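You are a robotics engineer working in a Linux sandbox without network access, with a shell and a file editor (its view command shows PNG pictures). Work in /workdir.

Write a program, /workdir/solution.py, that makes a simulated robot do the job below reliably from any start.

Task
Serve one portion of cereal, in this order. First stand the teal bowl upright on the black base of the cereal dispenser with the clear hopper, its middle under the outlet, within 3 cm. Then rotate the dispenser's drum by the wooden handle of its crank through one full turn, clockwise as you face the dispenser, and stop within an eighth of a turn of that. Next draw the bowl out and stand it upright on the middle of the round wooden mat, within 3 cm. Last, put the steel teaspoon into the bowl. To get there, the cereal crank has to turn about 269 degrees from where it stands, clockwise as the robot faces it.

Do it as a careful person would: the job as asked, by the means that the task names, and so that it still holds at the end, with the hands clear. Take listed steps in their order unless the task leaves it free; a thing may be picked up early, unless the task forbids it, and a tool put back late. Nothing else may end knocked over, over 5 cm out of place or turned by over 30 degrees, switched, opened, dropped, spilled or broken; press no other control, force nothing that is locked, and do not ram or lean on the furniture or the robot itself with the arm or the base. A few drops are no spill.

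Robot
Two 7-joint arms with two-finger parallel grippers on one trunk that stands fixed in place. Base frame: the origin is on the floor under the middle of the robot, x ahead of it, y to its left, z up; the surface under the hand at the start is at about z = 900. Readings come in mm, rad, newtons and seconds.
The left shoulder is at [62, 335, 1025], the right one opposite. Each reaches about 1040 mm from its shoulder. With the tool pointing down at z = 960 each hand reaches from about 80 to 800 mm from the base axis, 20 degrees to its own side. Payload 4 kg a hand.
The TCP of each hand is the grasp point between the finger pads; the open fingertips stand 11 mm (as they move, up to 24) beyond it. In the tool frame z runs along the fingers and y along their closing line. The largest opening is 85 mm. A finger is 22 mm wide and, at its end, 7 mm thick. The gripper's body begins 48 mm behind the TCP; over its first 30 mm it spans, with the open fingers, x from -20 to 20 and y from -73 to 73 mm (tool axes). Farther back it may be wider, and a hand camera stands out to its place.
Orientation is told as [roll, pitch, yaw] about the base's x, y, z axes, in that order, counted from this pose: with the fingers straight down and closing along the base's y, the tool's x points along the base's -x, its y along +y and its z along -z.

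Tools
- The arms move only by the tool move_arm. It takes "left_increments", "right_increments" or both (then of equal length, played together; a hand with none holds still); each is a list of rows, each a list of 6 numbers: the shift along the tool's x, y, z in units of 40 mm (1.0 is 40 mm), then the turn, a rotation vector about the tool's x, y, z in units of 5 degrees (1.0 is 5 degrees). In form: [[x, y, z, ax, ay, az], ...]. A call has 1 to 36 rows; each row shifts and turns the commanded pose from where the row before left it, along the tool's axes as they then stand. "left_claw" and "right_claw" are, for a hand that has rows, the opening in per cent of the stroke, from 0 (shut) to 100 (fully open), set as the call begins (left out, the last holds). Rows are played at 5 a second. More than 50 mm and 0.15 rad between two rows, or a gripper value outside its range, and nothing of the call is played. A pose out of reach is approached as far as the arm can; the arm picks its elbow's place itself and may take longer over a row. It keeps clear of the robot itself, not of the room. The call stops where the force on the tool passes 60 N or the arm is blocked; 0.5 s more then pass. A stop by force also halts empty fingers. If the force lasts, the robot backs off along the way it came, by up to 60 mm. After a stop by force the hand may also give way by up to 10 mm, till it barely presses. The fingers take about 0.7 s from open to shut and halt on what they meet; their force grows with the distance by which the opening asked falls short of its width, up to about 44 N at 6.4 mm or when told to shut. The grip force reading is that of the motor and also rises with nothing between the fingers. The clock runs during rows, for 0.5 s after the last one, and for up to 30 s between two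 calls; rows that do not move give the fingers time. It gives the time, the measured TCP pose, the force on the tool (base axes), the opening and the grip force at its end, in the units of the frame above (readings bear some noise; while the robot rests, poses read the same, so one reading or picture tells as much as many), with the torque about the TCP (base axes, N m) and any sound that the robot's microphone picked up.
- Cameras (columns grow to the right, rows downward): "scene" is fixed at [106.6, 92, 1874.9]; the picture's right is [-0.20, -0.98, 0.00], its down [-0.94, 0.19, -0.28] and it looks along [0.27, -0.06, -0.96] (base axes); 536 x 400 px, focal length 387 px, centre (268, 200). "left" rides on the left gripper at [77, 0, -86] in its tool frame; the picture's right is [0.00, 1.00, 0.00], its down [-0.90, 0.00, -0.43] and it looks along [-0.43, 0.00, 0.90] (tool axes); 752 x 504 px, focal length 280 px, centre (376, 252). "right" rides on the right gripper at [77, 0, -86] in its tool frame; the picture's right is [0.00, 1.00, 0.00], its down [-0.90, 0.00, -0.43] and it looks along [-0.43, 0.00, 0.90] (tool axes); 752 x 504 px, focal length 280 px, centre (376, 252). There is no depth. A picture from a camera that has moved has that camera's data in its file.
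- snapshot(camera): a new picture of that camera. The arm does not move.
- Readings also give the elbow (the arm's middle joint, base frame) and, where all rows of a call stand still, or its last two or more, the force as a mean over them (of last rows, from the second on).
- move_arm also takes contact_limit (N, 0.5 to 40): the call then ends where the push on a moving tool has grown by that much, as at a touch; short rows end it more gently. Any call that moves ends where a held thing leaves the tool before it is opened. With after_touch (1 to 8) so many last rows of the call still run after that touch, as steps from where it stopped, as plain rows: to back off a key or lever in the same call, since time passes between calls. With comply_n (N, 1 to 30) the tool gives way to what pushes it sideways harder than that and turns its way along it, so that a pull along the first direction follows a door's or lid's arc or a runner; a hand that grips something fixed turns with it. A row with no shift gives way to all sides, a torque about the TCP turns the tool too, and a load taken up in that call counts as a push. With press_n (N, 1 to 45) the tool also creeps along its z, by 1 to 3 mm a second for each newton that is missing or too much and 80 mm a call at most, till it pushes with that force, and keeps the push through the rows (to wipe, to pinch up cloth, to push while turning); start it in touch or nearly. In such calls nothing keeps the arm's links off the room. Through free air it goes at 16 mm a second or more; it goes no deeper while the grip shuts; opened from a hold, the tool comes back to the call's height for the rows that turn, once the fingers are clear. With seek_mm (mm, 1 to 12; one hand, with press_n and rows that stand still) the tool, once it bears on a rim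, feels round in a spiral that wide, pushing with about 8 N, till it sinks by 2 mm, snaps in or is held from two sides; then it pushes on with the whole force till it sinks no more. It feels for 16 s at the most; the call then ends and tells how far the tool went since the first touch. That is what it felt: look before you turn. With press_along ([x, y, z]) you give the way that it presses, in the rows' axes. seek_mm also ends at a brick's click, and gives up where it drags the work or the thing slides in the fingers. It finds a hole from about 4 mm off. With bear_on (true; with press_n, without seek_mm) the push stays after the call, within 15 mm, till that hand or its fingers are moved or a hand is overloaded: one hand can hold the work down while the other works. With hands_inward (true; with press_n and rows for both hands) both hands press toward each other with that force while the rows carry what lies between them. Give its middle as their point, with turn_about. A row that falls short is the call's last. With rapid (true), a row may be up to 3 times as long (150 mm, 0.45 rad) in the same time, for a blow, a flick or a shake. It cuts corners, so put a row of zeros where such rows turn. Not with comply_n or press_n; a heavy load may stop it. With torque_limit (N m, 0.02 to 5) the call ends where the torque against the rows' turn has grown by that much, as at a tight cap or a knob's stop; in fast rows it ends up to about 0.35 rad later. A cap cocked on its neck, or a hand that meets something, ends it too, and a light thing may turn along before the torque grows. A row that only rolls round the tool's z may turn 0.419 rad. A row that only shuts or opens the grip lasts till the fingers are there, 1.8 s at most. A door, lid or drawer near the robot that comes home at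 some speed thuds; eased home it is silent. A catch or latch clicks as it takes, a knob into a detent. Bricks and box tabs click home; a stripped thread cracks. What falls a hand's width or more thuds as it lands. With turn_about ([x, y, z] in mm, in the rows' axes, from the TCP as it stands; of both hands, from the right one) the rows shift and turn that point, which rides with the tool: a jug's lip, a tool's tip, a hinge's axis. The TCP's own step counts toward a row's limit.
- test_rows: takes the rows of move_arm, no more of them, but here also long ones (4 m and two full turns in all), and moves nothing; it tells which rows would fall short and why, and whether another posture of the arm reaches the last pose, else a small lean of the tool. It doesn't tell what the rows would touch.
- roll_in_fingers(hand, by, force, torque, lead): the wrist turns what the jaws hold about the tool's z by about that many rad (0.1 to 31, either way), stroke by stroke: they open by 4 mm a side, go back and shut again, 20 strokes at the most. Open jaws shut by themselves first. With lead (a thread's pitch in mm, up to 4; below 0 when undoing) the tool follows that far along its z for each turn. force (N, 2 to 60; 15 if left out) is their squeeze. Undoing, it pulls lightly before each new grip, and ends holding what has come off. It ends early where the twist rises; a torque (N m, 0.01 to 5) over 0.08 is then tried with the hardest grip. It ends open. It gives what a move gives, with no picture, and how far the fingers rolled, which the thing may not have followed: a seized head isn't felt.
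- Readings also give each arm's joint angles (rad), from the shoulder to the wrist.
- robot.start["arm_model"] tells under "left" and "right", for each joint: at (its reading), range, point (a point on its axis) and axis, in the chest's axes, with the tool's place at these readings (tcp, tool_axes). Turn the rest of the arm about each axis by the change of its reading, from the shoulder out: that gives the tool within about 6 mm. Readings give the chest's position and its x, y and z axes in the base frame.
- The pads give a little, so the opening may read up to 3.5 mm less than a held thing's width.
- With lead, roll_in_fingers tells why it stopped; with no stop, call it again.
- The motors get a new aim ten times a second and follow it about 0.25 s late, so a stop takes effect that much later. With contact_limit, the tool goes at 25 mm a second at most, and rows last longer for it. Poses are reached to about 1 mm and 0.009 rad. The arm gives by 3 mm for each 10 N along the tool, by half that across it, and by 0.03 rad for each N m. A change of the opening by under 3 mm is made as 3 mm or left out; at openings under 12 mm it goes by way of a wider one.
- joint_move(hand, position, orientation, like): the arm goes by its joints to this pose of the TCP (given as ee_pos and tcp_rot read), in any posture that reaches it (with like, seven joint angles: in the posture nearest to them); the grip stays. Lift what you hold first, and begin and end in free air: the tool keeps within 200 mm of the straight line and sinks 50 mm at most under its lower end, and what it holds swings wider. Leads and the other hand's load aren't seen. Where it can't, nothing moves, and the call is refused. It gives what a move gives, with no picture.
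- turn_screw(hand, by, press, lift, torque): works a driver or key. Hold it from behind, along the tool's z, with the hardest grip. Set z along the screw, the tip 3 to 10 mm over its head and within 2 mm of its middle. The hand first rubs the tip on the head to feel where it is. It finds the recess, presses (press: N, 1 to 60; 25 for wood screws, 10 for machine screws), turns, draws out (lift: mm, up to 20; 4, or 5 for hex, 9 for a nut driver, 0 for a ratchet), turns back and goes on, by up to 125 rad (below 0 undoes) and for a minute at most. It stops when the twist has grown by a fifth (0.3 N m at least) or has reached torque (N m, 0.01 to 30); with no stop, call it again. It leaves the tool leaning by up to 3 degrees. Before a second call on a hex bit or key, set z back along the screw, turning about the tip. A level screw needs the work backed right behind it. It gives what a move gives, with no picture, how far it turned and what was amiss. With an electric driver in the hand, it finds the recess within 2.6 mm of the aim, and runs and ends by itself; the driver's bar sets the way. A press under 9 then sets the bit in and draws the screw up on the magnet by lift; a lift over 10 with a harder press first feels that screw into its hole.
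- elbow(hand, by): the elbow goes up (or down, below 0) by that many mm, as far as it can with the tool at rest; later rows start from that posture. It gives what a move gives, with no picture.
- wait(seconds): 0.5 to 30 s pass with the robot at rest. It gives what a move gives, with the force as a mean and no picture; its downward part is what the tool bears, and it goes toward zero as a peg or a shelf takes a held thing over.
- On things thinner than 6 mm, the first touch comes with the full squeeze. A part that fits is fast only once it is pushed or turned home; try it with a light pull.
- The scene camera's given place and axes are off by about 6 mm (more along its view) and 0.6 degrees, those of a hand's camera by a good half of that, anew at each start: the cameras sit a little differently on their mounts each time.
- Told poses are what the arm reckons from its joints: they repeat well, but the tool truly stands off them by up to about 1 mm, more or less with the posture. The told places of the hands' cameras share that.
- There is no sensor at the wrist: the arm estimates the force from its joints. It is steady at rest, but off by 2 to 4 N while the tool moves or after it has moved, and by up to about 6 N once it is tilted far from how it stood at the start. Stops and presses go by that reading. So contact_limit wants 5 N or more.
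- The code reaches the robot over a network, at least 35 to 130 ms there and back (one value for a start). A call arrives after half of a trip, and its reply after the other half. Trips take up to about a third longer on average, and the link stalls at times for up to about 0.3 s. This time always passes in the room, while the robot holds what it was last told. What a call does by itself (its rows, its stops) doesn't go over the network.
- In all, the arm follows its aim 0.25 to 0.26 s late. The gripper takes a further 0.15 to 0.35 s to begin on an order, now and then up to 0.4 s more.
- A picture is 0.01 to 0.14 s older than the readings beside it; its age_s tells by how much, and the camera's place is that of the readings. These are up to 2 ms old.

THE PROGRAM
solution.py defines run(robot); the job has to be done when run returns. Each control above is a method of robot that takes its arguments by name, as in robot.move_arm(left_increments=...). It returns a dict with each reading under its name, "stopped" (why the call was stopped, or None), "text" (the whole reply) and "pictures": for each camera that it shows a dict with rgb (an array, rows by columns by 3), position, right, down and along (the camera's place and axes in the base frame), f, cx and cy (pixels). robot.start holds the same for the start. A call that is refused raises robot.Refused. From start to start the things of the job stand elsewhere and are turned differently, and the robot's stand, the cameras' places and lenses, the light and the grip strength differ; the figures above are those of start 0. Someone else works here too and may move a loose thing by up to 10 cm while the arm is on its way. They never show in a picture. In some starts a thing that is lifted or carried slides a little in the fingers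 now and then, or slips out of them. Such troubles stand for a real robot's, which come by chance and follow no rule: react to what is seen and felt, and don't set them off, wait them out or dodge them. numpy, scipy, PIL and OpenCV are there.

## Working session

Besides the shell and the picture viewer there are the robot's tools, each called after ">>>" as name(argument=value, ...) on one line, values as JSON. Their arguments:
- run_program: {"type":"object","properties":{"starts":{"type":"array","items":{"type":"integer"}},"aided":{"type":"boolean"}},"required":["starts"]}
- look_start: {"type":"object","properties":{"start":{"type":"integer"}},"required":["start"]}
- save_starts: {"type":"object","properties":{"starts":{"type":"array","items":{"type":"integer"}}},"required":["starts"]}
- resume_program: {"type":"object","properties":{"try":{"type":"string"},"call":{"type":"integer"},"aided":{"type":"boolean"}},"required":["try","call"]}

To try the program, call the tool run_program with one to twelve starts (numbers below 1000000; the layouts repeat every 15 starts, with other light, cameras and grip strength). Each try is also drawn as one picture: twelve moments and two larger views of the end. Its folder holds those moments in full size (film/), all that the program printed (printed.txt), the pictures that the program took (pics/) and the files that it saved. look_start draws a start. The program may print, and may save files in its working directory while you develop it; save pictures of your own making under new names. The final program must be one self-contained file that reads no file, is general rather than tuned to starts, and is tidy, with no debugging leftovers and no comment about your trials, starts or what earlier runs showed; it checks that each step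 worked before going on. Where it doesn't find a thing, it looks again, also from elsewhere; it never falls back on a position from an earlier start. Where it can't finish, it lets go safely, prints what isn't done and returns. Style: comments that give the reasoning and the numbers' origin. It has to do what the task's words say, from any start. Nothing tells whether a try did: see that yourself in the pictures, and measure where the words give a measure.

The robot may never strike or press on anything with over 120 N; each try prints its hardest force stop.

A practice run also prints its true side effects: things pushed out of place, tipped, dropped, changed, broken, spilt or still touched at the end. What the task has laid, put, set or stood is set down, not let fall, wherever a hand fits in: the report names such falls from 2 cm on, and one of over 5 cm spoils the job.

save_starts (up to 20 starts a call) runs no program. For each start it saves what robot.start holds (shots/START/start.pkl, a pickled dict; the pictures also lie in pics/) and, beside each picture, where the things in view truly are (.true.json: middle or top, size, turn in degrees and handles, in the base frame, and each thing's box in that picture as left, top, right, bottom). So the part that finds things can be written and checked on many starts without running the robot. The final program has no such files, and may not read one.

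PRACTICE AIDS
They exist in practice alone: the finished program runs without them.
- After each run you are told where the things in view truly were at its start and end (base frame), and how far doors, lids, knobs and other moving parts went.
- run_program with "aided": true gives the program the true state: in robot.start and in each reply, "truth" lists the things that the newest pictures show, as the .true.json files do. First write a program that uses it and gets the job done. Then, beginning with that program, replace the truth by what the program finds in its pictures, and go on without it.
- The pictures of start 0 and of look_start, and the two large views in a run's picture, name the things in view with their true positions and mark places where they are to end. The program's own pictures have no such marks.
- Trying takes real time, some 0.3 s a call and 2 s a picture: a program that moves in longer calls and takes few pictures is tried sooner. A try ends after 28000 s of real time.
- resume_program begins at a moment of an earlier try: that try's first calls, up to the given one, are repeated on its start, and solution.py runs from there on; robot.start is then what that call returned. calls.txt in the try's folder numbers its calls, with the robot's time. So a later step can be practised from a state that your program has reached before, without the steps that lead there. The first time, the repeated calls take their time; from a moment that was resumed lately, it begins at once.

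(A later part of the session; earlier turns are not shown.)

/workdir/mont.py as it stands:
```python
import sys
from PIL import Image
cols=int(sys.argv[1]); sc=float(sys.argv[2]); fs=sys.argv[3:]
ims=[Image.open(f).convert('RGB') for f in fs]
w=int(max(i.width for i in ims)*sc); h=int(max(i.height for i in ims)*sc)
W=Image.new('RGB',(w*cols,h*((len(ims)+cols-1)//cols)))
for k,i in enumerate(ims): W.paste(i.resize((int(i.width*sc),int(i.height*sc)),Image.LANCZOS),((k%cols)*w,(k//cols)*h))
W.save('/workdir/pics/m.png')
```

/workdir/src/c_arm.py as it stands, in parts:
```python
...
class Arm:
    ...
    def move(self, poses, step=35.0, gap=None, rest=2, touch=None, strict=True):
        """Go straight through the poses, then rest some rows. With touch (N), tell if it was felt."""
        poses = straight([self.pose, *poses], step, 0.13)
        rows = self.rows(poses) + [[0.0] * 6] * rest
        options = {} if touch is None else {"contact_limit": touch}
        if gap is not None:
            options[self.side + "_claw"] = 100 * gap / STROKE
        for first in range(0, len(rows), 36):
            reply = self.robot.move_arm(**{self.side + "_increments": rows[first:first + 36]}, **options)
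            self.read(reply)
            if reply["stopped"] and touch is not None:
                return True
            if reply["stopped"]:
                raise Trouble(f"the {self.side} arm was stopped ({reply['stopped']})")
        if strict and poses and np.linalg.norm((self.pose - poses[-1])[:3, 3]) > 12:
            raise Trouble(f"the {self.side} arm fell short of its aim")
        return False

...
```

>>> run_program(starts=[0,4], aided=true)

```text
start 0: the program ran to its end; ended at 358 s after 187 calls; force stops 0; side effects: none; picture: runs/005_start0/film.png
truly, at the start (base frame, mm): cereal bowl middle [310.0, 65.0, 930.0], turned 164.0 degrees; spot under the cereal dispenser top [609.0, 20.0, 912.0], turned -90.0 degrees; cereal crank middle [537.0, 1.0, 1063.0], turned to 91.2 degrees (shut 0.0, open 360.0); trivet middle [304.0, 263.0, 905.0], turned -12.0 degrees; teaspoon middle [372.0, -154.0, 903.0], turned -178.0 degrees; crock spigot middle [419.0, -300.0, 1128.0], turned to 0.0 degrees (shut 0.0, open 70.0); water crock middle [549.0, -300.0, 1078.0], turned -90.0 degrees; dish brush middle [289.0, -320.0, 920.0], turned 90.0 degrees; sandwich press switch middle [439.0, 270.0, 928.0], turned to -7.0 degrees (shut -7.0, open 7.0); cereal dispenser middle [627.0, 20.0, 1080.0], turned -90.0 degrees; sandwich press plate middle [553.0, 380.0, 993.0], turned to -0.0 degrees (shut 0.0, open 100.0); water cupboard drawer middle [409.0, -178.0, 771.0], slid to 0.0 (shut 0.0, open 406.0); sandwich press middle [576.0, 380.0, 934.0], turned -90.0 degrees
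truly, at the end (base frame, mm): cereal bowl middle [293.0, 263.0, 940.0], turned 145.0 degrees; spot under the cereal dispenser top [609.0, 20.0, 912.0], turned -90.0 degrees; cereal crank middle [537.0, 21.0, 1082.0], turned to 358.0 degrees (shut 0.0, open 360.0); trivet middle [304.0, 263.0, 905.0], turned -12.0 degrees; teaspoon middle [308.0, 287.0, 952.0], turned -119.0 degrees; crock spigot middle [419.0, -300.0, 1128.0], turned to 0.0 degrees (shut 0.0, open 70.0); water crock middle [549.0, -300.0, 1078.0], turned -90.0 degrees; dish brush middle [289.0, -320.0, 920.0], turned 90.0 degrees; sandwich press plate middle [553.0, 380.0, 993.0], turned to -0.0 degrees (shut 0.0, open 100.0); sandwich press switch middle [439.0, 270.0, 928.0], turned to -7.0 degrees (shut -7.0, open 7.0); measuring beaker middle [329.0, 580.0, 948.0], turned 90.0 degrees
truly, parts that move: cereal crank turns from 0 (shut) to 360 (open) degrees: 91.2 at the start, 91.2 to 358 on the way, 358 at the end; crock spigot turns from 0 (shut) to 70 (open) degrees: 0 at the start, 0 to 0 on the way, 0 at the end; sandwich press switch turns from -7 (shut) to 7 (open) degrees: -7 at the start, -7 to -7 on the way, -7 at the end; sandwich press plate turns from 0 (shut) to 100 (open) degrees: -0 at the start, -0 to -0 on the way, -0 at the end; water cupboard drawer slides from 0 (shut) to 406 (open) mm: 0 at the start, 0 to 0 on the way, 0 at the end; door-side garden louvre first slat turns from 0 (shut) to 76 (open) degrees: 35 at the start, 35 to 35 on the way, 35 at the end; ice maker button slides from 0 (shut) to 4 (open) mm: -0 at the start, -0 to -0 on the way, -0 at the end; corner garden louvre first slat turns from 0 (shut) to 76 (open) degrees: 35 at the start, 35 to 35 on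 the way, 35 at the end
The bowl stands 8 mm from the outlet.
The crank has turned 267 degrees.
The bowl stands 11 mm from the mat's middle.
Done.

start 4: the program ran to its end; ended at 369 s after 198 calls; force stops 0; side effects: none; picture: runs/005_start4/film.png
truly, at the start (base frame, mm): cereal bowl middle [432.0, -82.0, 930.0], turned -3.0 degrees; spot under the cereal dispenser top [710.0, -84.0, 912.0], turned -90.0 degrees; cereal crank middle [638.0, -103.0, 1063.0], turned to 91.2 degrees (shut 0.0, open 360.0); trivet middle [415.0, 152.0, 905.0], turned -125.0 degrees; teaspoon middle [686.0, -251.0, 903.0], turned 148.0 degrees; crock spigot middle [569.0, -450.0, 1128.0], turned to 0.0 degrees (shut 0.0, open 70.0); dish brush middle [390.0, -424.0, 920.0], turned 90.0 degrees; sandwich press switch middle [589.0, 120.0, 928.0], turned to -7.0 degrees (shut -7.0, open 7.0); sandwich press plate middle [703.0, 230.0, 993.0], turned to -0.0 degrees (shut 0.0, open 100.0); water crock middle [699.0, -450.0, 1078.0], turned -90.0 degrees; measuring beaker middle [430.0, 476.0, 948.0], turned 90.0 degrees; cereal dispenser middle [728.0, -84.0, 1080.0], turned -90.0 degrees; water cupboard drawer middle [559.0, -328.0, 771.0], slid to 0.0 (shut 0.0, open 406.0)
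truly, at the end (base frame, mm): cereal bowl middle [415.0, 146.0, 940.0], turned -11.0 degrees; spot under the cereal dispenser top [710.0, -84.0, 912.0], turned -90.0 degrees; cereal crank middle [638.0, -84.0, 1082.0], turned to 359.4 degrees (shut 0.0, open 360.0); trivet middle [415.0, 152.0, 905.0], turned -125.0 degrees; teaspoon middle [438.0, 129.0, 952.0], turned 148.0 degrees; dish brush middle [390.0, -424.0, 920.0], turned 90.0 degrees; measuring beaker middle [430.0, 476.0, 948.0], turned 90.0 degrees
truly, parts that move: cereal crank turns from 0 (shut) to 360 (open) degrees: 91.2 at the start, 91.2 to 359.4 on the way, 359.4 at the end; crock spigot turns from 0 (shut) to 70 (open) degrees: 0 at the start, 0 to 0 on the way, 0 at the end; sandwich press switch turns from -7 (shut) to 7 (open) degrees: -7 at the start, -7 to -7 on the way, -7 at the end; sandwich press plate turns from 0 (shut) to 100 (open) degrees: -0 at the start, -0 to -0 on the way, -0 at the end; water cupboard drawer slides from 0 (shut) to 406 (open) mm: 0 at the start, 0 to 0 on the way, 0 at the end; ice maker button slides from 0 (shut) to 4 (open) mm: -0 at the start, -0 to -0 on the way, -0 at the end; snack cupboard drawer slides from 0 (shut) to 406 (open) mm: 0 at the start, 0 to 0 on the way, 0 at the end; door-side garden louvre first slat turns from 0 (shut) to 76 (open) degrees: 35 at the start, 35 to 35 on the way, 35 at the end
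The bowl stands 9 mm from the outlet.
The crank has turned 268 degrees.
The bowl stands 6 mm from the mat's middle.
Done.
```

View /workdir/runs/005_start0/film.png

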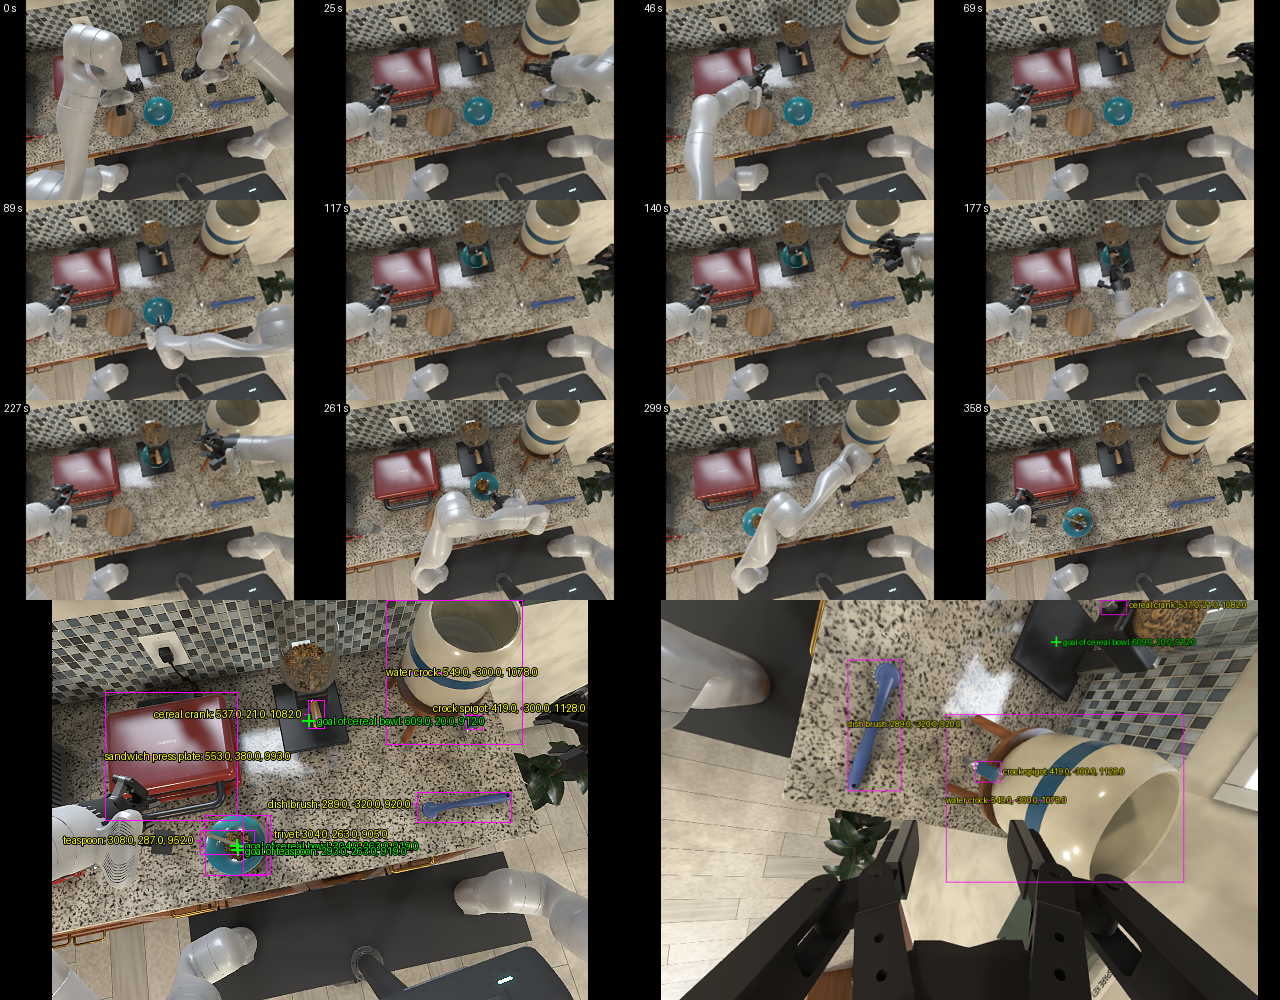

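```bash
cd /workdir; grep -v " swing " runs/005_start0/log.txt | grep -v "joint_move" | sed 's/move_arm //; s/real [0-9]* //; s/ q \[[^]]*\]//; s/l bowl//; s/spoon.,/sp/' | cut -c1-170 | sed -n '14,200p'; tail -1 runs/005_start0/log.txt | cut -c1-100; grep -o "dq [0-9.]*" runs/005_start*/log.txt | sort -k2 -n | tail -5
```

```text
37 snap left (' bowl', [310.0, 65.0, 930.0], 0) ('sp [372.0, -154.0, 903.0], 0)
38 snap right (' bowl', [310.0, 65.0, 930.0], 0) ('sp [372.0, -154.0, 903.0], 0)
39 snap scene (' bowl', [310.0, 65.0, 930.0], 0) ('sp [372.0, -154.0, 903.0], 0)
43 test every row is in reach
44 move_bowl fingers right t 81.8 [202.4, 64.7, 1079.0] F [1.7, 0.8, -2.1] gap 29.6  
45 snap right (' bowl', [310.0, 65.0, 930.0], 0) ('sp [372.0, -154.0, 903.0], 0)
46 bowl_under_outlet move_bowl right t 83.7 [221.6, 65.4, 997.5] F [0.5, -2.4, -0.9] gap 29.6  
47 snap right (' bowl', [310.0, 65.0, 930.0], 0) ('sp [372.0, -154.0, 903.0], 0)
48 bowl_under_outlet move_bowl right t 86.6 [240.9, 64.5, 957.5] F [-0.7, -0.1, 0.5] gap 29.6  
49 move_bowl fingers right t 89.0 [241.1, 65.4, 957.7] F [0.5, 0.2, 0.2] gap 2.9  
50 bowl_under_outlet move_bowl right t 90.6 [240.6, 65.0, 978.0] F [-0.8, -1.4, -2.9] gap 2.9  
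51 snap right (' bowl', [309.0, 65.0, 950.0], 1) ('sp [372.0, -154.0, 903.0], 0)
52 bowl_under_outlet move_bowl right t 93.5 [361.6, 62.0, 965.6] F [0.1, -1.0, -3.8] gap 2.9  
53 snap right (' bowl', [425.0, 26.0, 958.0], 17) ('sp [372.0, -154.0, 903.0], 0)
54 bowl_under_outlet move_bowl right t 96.8 [530.4, 60.8, 964.7] F [-0.8, -1.0, -3.9] gap 2.9  
55 snap right (' bowl', [594.0, 24.0, 957.0], 16) ('sp [372.0, -154.0, 903.0], 0)
56 bowl_under_outlet move_bowl right t 98.1 [530.6, 61.8, 962.0] F [-0.4, -1.6, -3.8] gap 2.9  
57 move_bowl set_down right t 99.8 [531.0, 61.8, 956.2] F [1.0, -0.2, -1.8] gap 2.9  stopped in row 5 (right hand): the force on the tool changed by as much as was asked;
58 set_down fingers right t 102.2 [531.0, 61.8, 956.5] F [0.8, -1.4, 0.2] gap 30.0  
59 bowl_under_outlet move_bowl right t 103.5 [540.7, 56.2, 967.7] F [-2.5, -0.7, -0.6] gap 30.0  
60 move_bowl withdraw right t 106.1 [421.5, 89.5, 1043.3] F [-0.8, -2.4, -1.4] gap 30.0  
69 snap left (' bowl', [601.0, 21.0, 942.0], 0) ('sp [372.0, -154.0, 903.0], 0)
77 snap right (' bowl', [601.0, 21.0, 942.0], 0) ('sp [372.0, -154.0, 903.0], 0)
STEP turn the crank
85 test every row is in reach
86 turn_crank fingers right t 162.9 [437.1, -6.1, 1062.0] F [0.4, -2.4, -3.8] gap 52.0  
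87 snap right (' bowl', [601.0, 21.0, 942.0], 0) ('sp [372.0, -154.0, 903.0], 0)
88 snap left (' bowl', [601.0, 21.0, 942.0], 0) ('sp [372.0, -154.0, 903.0], 0)
89 run turn_crank right t 163.9 [461.8, -6.0, 1062.7] F [-0.6, -2.9, -3.2] gap 52.0  
90 run turn_crank right t 166.7 [507.0, -5.7, 1062.2] F [-0.3, -1.1, -2.8] gap 52.0  
91 turn_crank fingers right t 169.3 [506.6, -5.9, 1062.2] F [-2.1, -1.8, -4.0] gap 20.0  
92 run turn_crank right t 177.1 [506.9, 44.9, 1071.5] F [-2.2, -2.2, -3.4] gap 20.0  
93 run turn_crank right t 180.5 [507.1, 21.2, 1089.3] F [-1.3, 0.4, -1.3] gap 20.0  
94 turn_crank fingers right t 182.7 [507.8, 20.9, 1089.1] F [-0.3, -2.2, -3.5] gap 52.4  
95 run turn_crank right t 184.5 [437.7, 20.8, 1089.1] F [1.0, -2.0, -2.8] gap 52.4  
104 snap left (' bowl', [601.0, 21.0, 942.0], 0) ('sp [372.0, -154.0, 903.0], 0)
112 snap right (' bowl', [601.0, 21.0, 942.0], 0) ('sp [372.0, -154.0, 903.0], 0)
STEP stand the bowl on the mat
116 snap left (' bowl', [601.0, 21.0, 942.0], 0) ('sp [372.0, -154.0, 903.0], 0)
117 snap right (' bowl', [601.0, 21.0, 942.0], 0) ('sp [372.0, -154.0, 903.0], 0)
118 snap scene (' bowl', [601.0, 21.0, 942.0], 0) ('sp [372.0, -154.0, 903.0], 0)
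119 snap left (' bowl', [601.0, 21.0, 942.0], 0) ('sp [372.0, -154.0, 903.0], 0)
120 snap right (' bowl', [601.0, 21.0, 942.0], 0) ('sp [372.0, -154.0, 903.0], 0)
121 snap scene (' bowl', [601.0, 21.0, 942.0], 0) ('sp [372.0, -154.0, 903.0], 0)
125 test every row is in reach
126 move_bowl fingers left t 249.2 [487.9, -44.1, 1035.7] F [3.4, 0.7, -0.8] gap 30.4  
127 snap left (' bowl', [601.0, 21.0, 942.0], 0) ('sp [372.0, -154.0, 903.0], 0)
128 bowl_onto_mat move_bowl left t 250.8 [513.2, -30.3, 1001.4] F [3.6, 0.8, 0.0] gap 30.4  
129 snap left (' bowl', [601.0, 21.0, 942.0], 0) ('sp [372.0, -154.0, 903.0], 0)
130 bowl_onto_mat move_bowl left t 253.7 [538.5, -13.9, 967.5] F [2.6, 1.5, -1.1] gap 30.4  
131 move_bowl fingers left t 256.0 [538.7, -13.9, 966.9] F [2.5, 1.3, -0.7] gap 2.9  
132 bowl_onto_mat move_bowl left t 257.4 [529.1, -21.0, 965.4] F [3.4, 0.8, -0.9] gap 2.9  
133 snap left (' bowl', [594.0, 16.0, 956.0], 16) ('sp [372.0, -154.0, 903.0], 0)
134 bowl_onto_mat move_bowl left t 260.8 [361.5, -21.4, 965.2] F [3.2, 1.3, -1.7] gap 2.9  
135 snap left (' bowl', [426.0, 15.0, 956.0], 16) ('sp [372.0, -154.0, 903.0], 0)
136 snap left (' bowl', [426.0, 15.0, 956.0], 16) ('sp [372.0, -154.0, 903.0], 0)
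137 snap right (' bowl', [426.0, 15.0, 956.0], 16) ('sp [372.0, -154.0, 903.0], 0)
138 snap scene (' bowl', [426.0, 16.0, 956.0], 16) ('sp [372.0, -154.0, 903.0], 0)
139 bowl_onto_mat move_bowl left t 265.5 [238.0, 218.5, 978.2] F [2.9, 0.6, -2.6] gap 2.9  
140 snap left (' bowl', [291.0, 263.0, 949.0], 1) ('sp [372.0, -154.0, 903.0], 0)
141 bowl_onto_mat move_bowl left t 266.9 [239.2, 217.9, 973.0] F [2.5, 1.1, -3.1] gap 2.9  
142 move_bowl set_down left t 268.4 [239.0, 218.7, 968.7] F [3.9, 0.2, -3.2] gap 2.9  stopped in row 4 (left hand): the force on the tool changed by as much as was asked;
143 set_down fingers left t 270.6 [239.0, 218.7, 968.7] F [3.8, 0.2, -0.9] gap 30.0  
144 bowl_onto_mat move_bowl left t 271.4 [239.1, 218.2, 966.9] F [4.9, 0.0, -0.7] gap 30.0  
145 move_bowl withdraw left t 274.0 [191.6, 178.6, 1101.5] F [1.8, 0.5, -1.6] gap 30.0  
147 snap left (' bowl', [293.0, 263.0, 940.0], 0) ('sp [372.0, -154.0, 903.0], 0)
148 snap right (' bowl', [293.0, 263.0, 940.0], 0) ('sp [372.0, -154.0, 903.0], 0)
149 snap scene (' bowl', [293.0, 263.0, 940.0], 0) ('sp [372.0, -154.0, 903.0], 0)
STEP put the spoon into the bowl
150 snap left (' bowl', [293.0, 263.0, 940.0], 0) ('sp [372.0, -154.0, 903.0], 0)
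151 snap right (' bowl', [293.0, 263.0, 940.0], 0) ('sp [372.0, -154.0, 903.0], 0)
152 snap scene (' bowl', [293.0, 263.0, 940.0], 0) ('sp [372.0, -154.0, 903.0], 0)
155 test every row is in reach
156 spoon_into_bowl fingers left t 296.9 [377.5, -154.1, 1034.1] F [0.9, -0.6, -0.5] gap 26.8  
157 snap left (' bowl', [293.0, 263.0, 940.0], 0) ('sp [372.0, -154.0, 903.0], 0)
158 run spoon_into_bowl left t 298.6 [378.3, -153.1, 974.0] F [2.3, 0.6, -1.1] gap 26.8  
159 snap left (' bowl', [293.0, 263.0, 940.0], 0) ('sp [372.0, -154.0, 903.0], 0)
160 run spoon_into_bowl left t 300.3 [378.1, -153.9, 932.7] F [2.8, 0.0, 0.4] gap 26.8  
161 run spoon_into_bowl left t 302.9 [378.2, -154.1, 923.7] F [3.0, 0.2, 2.0] gap 26.8  stopped in row 10 (left hand): the force on the tool changed by as much as was ask
touch True -0.2999999999999545
162 run spoon_into_bowl left t 303.9 [378.3, -154.2, 924.7] F [3.0, 0.0, 0.7] gap 26.8  
163 spoon_into_bowl fingers left t 306.3 [378.3, -154.2, 924.8] F [3.1, 0.0, 0.9] gap 9.6  
164 snap left (' bowl', [293.0, 263.0, 940.0], 0) ('sp [372.0, -154.0, 903.0], 0)
165 run spoon_into_bowl left t 308.8 [377.2, -153.7, 969.3] F [1.9, 1.6, -0.3] gap 9.6  
166 snap left (' bowl', [293.0, 263.0, 940.0], 0) ('sp [371.0, -154.0, 948.0], 0)
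167 snap right (' bowl', [293.0, 263.0, 940.0], 0) ('sp [371.0, -154.0, 947.0], 0)
168 run spoon_into_bowl left t 315.0 [305.2, 284.4, 1033.7] F [4.4, 0.9, -2.1] gap 9.6  
169 snap left (' bowl', [293.0, 263.0, 940.0], 0) ('sp [307.0, 289.0, 1011.0], 30)
170 snap right (' bowl', [293.0, 263.0, 940.0], 0) ('sp [307.0, 289.0, 1011.0], 30)
171 run spoon_into_bowl left t 319.4 [304.6, 284.3, 978.2] F [4.3, 0.4, 0.2] gap 9.6  
172 snap left (' bowl', [293.0, 263.0, 940.0], 0) ('sp [307.0, 288.0, 956.0], 30)
173 spoon_into_bowl fingers left t 321.9 [304.5, 284.3, 978.3] F [5.2, 1.2, 0.1] gap 20.0  
174 snap left (' bowl', [293.0, 263.0, 940.0], 0) ('sp [308.0, 287.0, 952.0], 28)
175 spoon_into_bowl fingers left t 323.8 [304.5, 284.3, 978.3] F [5.1, 1.3, 0.1] gap 20.0  
176 spoon_into_bowl withdraw left t 326.5 [295.5, 267.6, 1120.8] F [1.8, -0.5, -0.6] gap 20.0  
177 snap left (' bowl', [293.0, 263.0, 940.0], 0) ('sp [308.0, 287.0, 952.0], 28)
181 snap left (' bowl', [293.0, 263.0, 940.0], 0) ('sp [308.0, 287.0, 952.0], 28)
185 snap right (' bowl', [293.0, 263.0, 940.0], 0) ('sp [308.0, 287.0, 952.0], 28)
187 joint_move go begin right t 357.6 real 968 [300.0, -330.5, 1300.0] F [2.4, -0.8, 1.3] gap 52.4 q
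runs/005_start4/log.txt:dq 0.13
runs/005_start4/log.txt:dq 0.13
runs/005_start4/log.txt:dq 0.16
runs/005_start4/log.txt:dq 0.19
runs/005_start0/log.txt:dq 0.22
```

```bash
cd /workdir; ls runs/005_start0/pics/*.png | xargs -n1 basename | paste -sd' '; python3 mont.py 4 0.55 $(ls runs/005_start0/pics/*.png | sed -n '4,27p')
```

```text
000_left.png 000_right.png 000_scene.png 009_left.png 011_left.png 017_right.png 019_right.png 023_left.png 024_right.png 025_scene.png 032_left.png 043_right.png 048_left.png 049_right.png 050_scene.png 058_right.png 060_right.png 065_right.png 067_right.png 070_right.png 088_left.png 098_right.png 110_right.png 111_left.png 131_left.png 141_right.png 145_left.png 146_right.png 147_scene.png 148_left.png 149_right.png 150_scene.png 157_left.png 159_left.png 163_left.png 165_left.png 166_left.png 167_right.png 168_scene.png 170_left.png 178_left.png 179_right.png 180_scene.png 181_left.png 182_right.png 183_scene.png 188_left.png 191_left.png 196_left.png 198_left.png 199_right.png 202_left.png 203_right.png 205_left.png 207_left.png 210_left.png 215_left.png 220_right.png
```

View /workdir/pics/m.png

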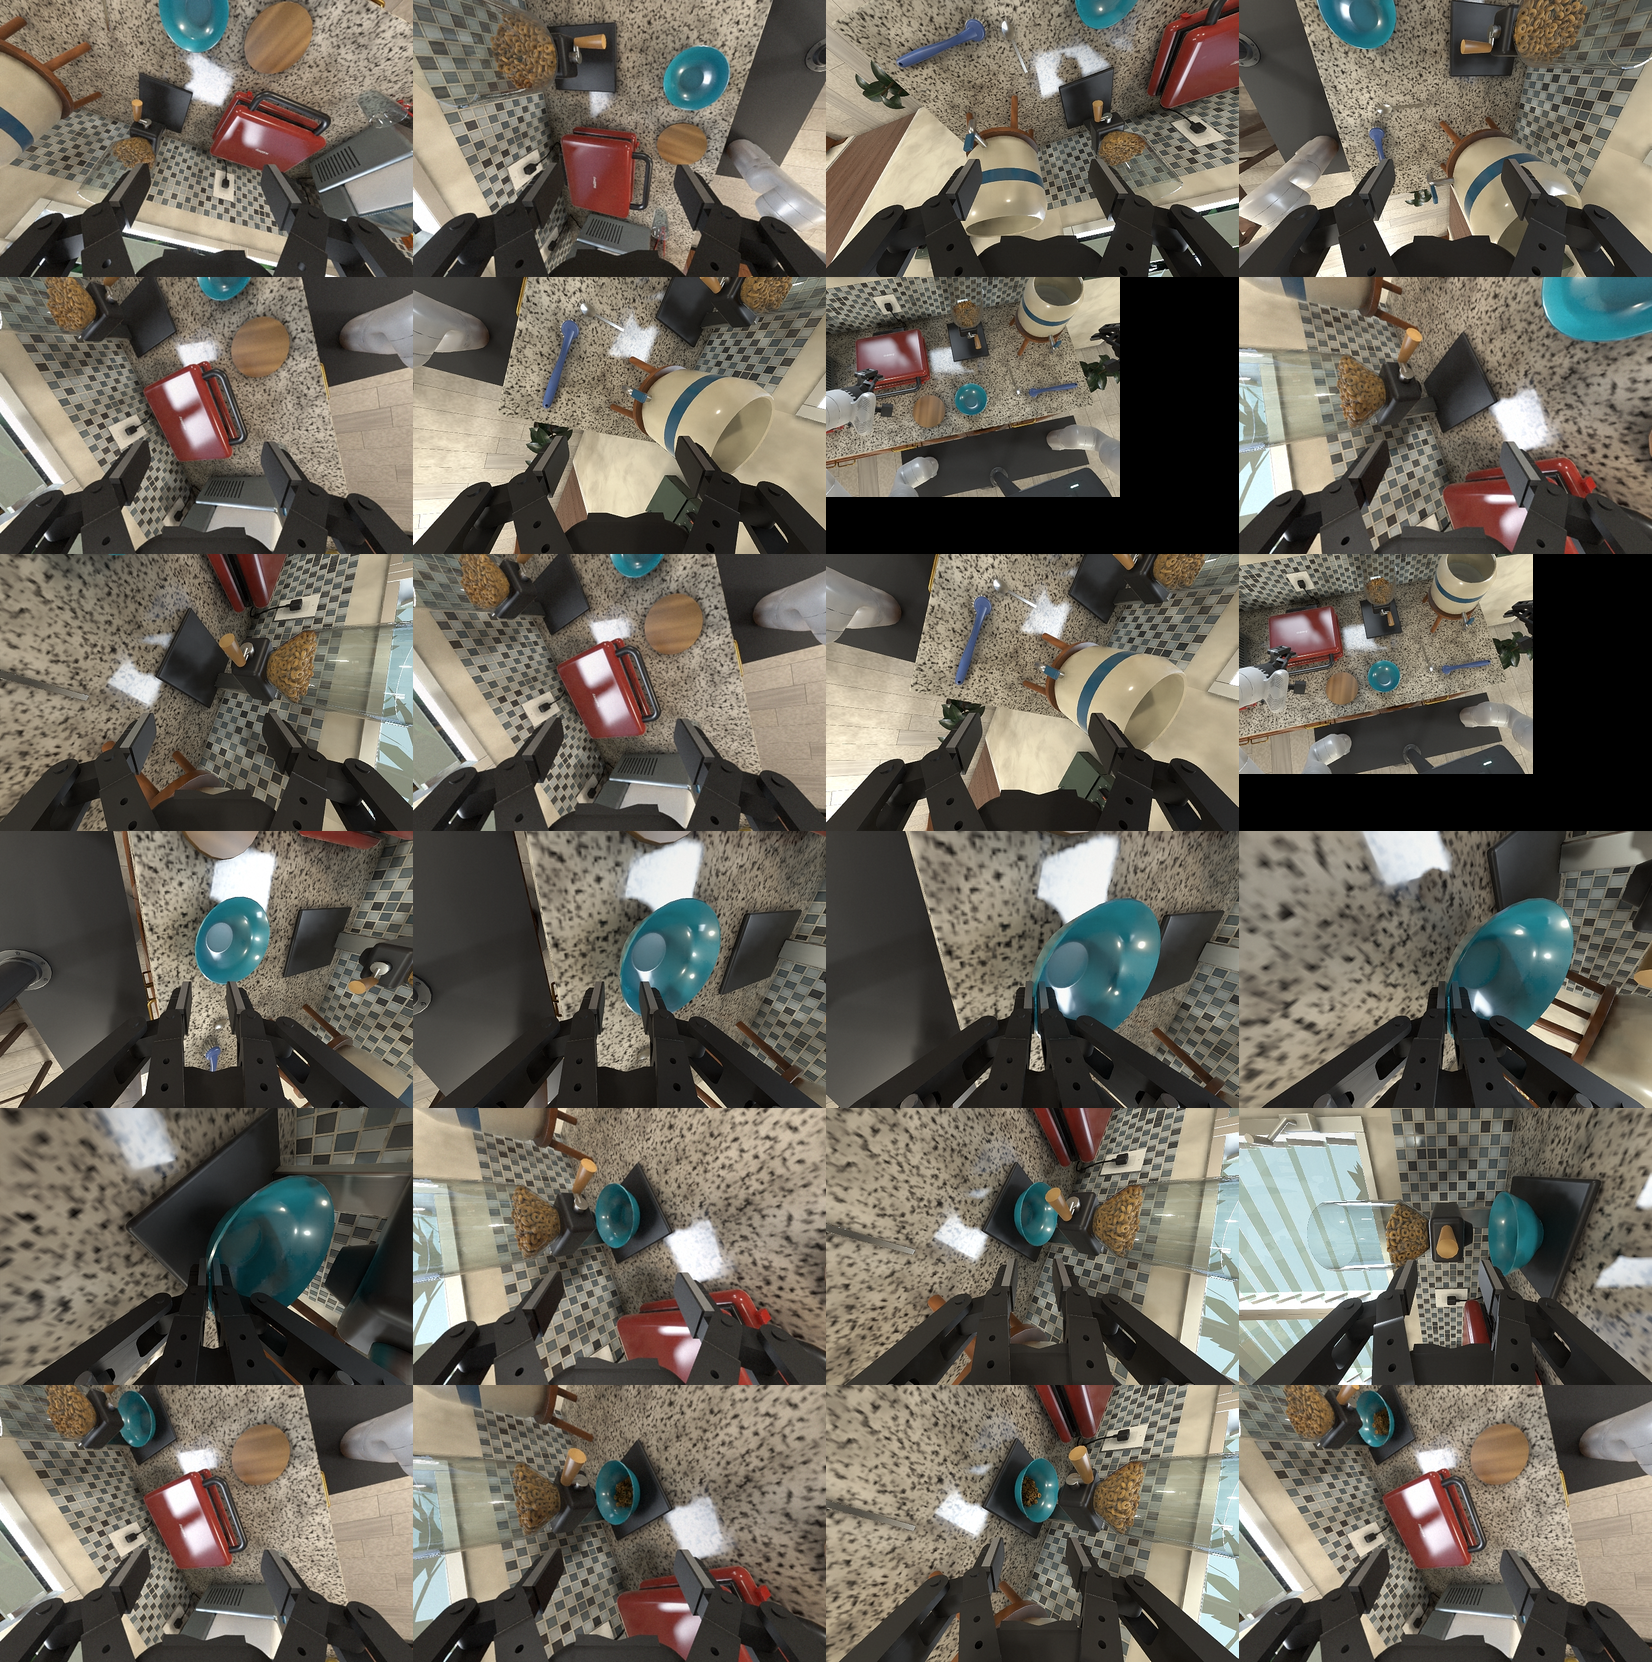

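```bash
cd /workdir; P=runs/005_start0/pics; python3 mont.py 4 0.55 $P/{159_left,163_left,165_left,170_left,188_left,191_left,196_left,198_left,202_left,205_left,207_left,210_left,215_left,220_right}.png runs/005_start4/pics/$(ls runs/005_start4/pics | grep png | tail -12 | head -1) runs/005_start4/pics/$(ls runs/005_start4/pics | grep png | tail -11 | head -1); cat $P/188_left.json
```

```text
{"position": [454.0, -151.5, 1119.9], "right": [0.0317, -0.9995, -0.0022], "down": [-0.9033, -0.0296, 0.428], "along": [-0.4279, -0.0116, -0.9038], "f": 280.3, "cx": 376.0, "cy": 252.0, "age_s": 0.02}
```

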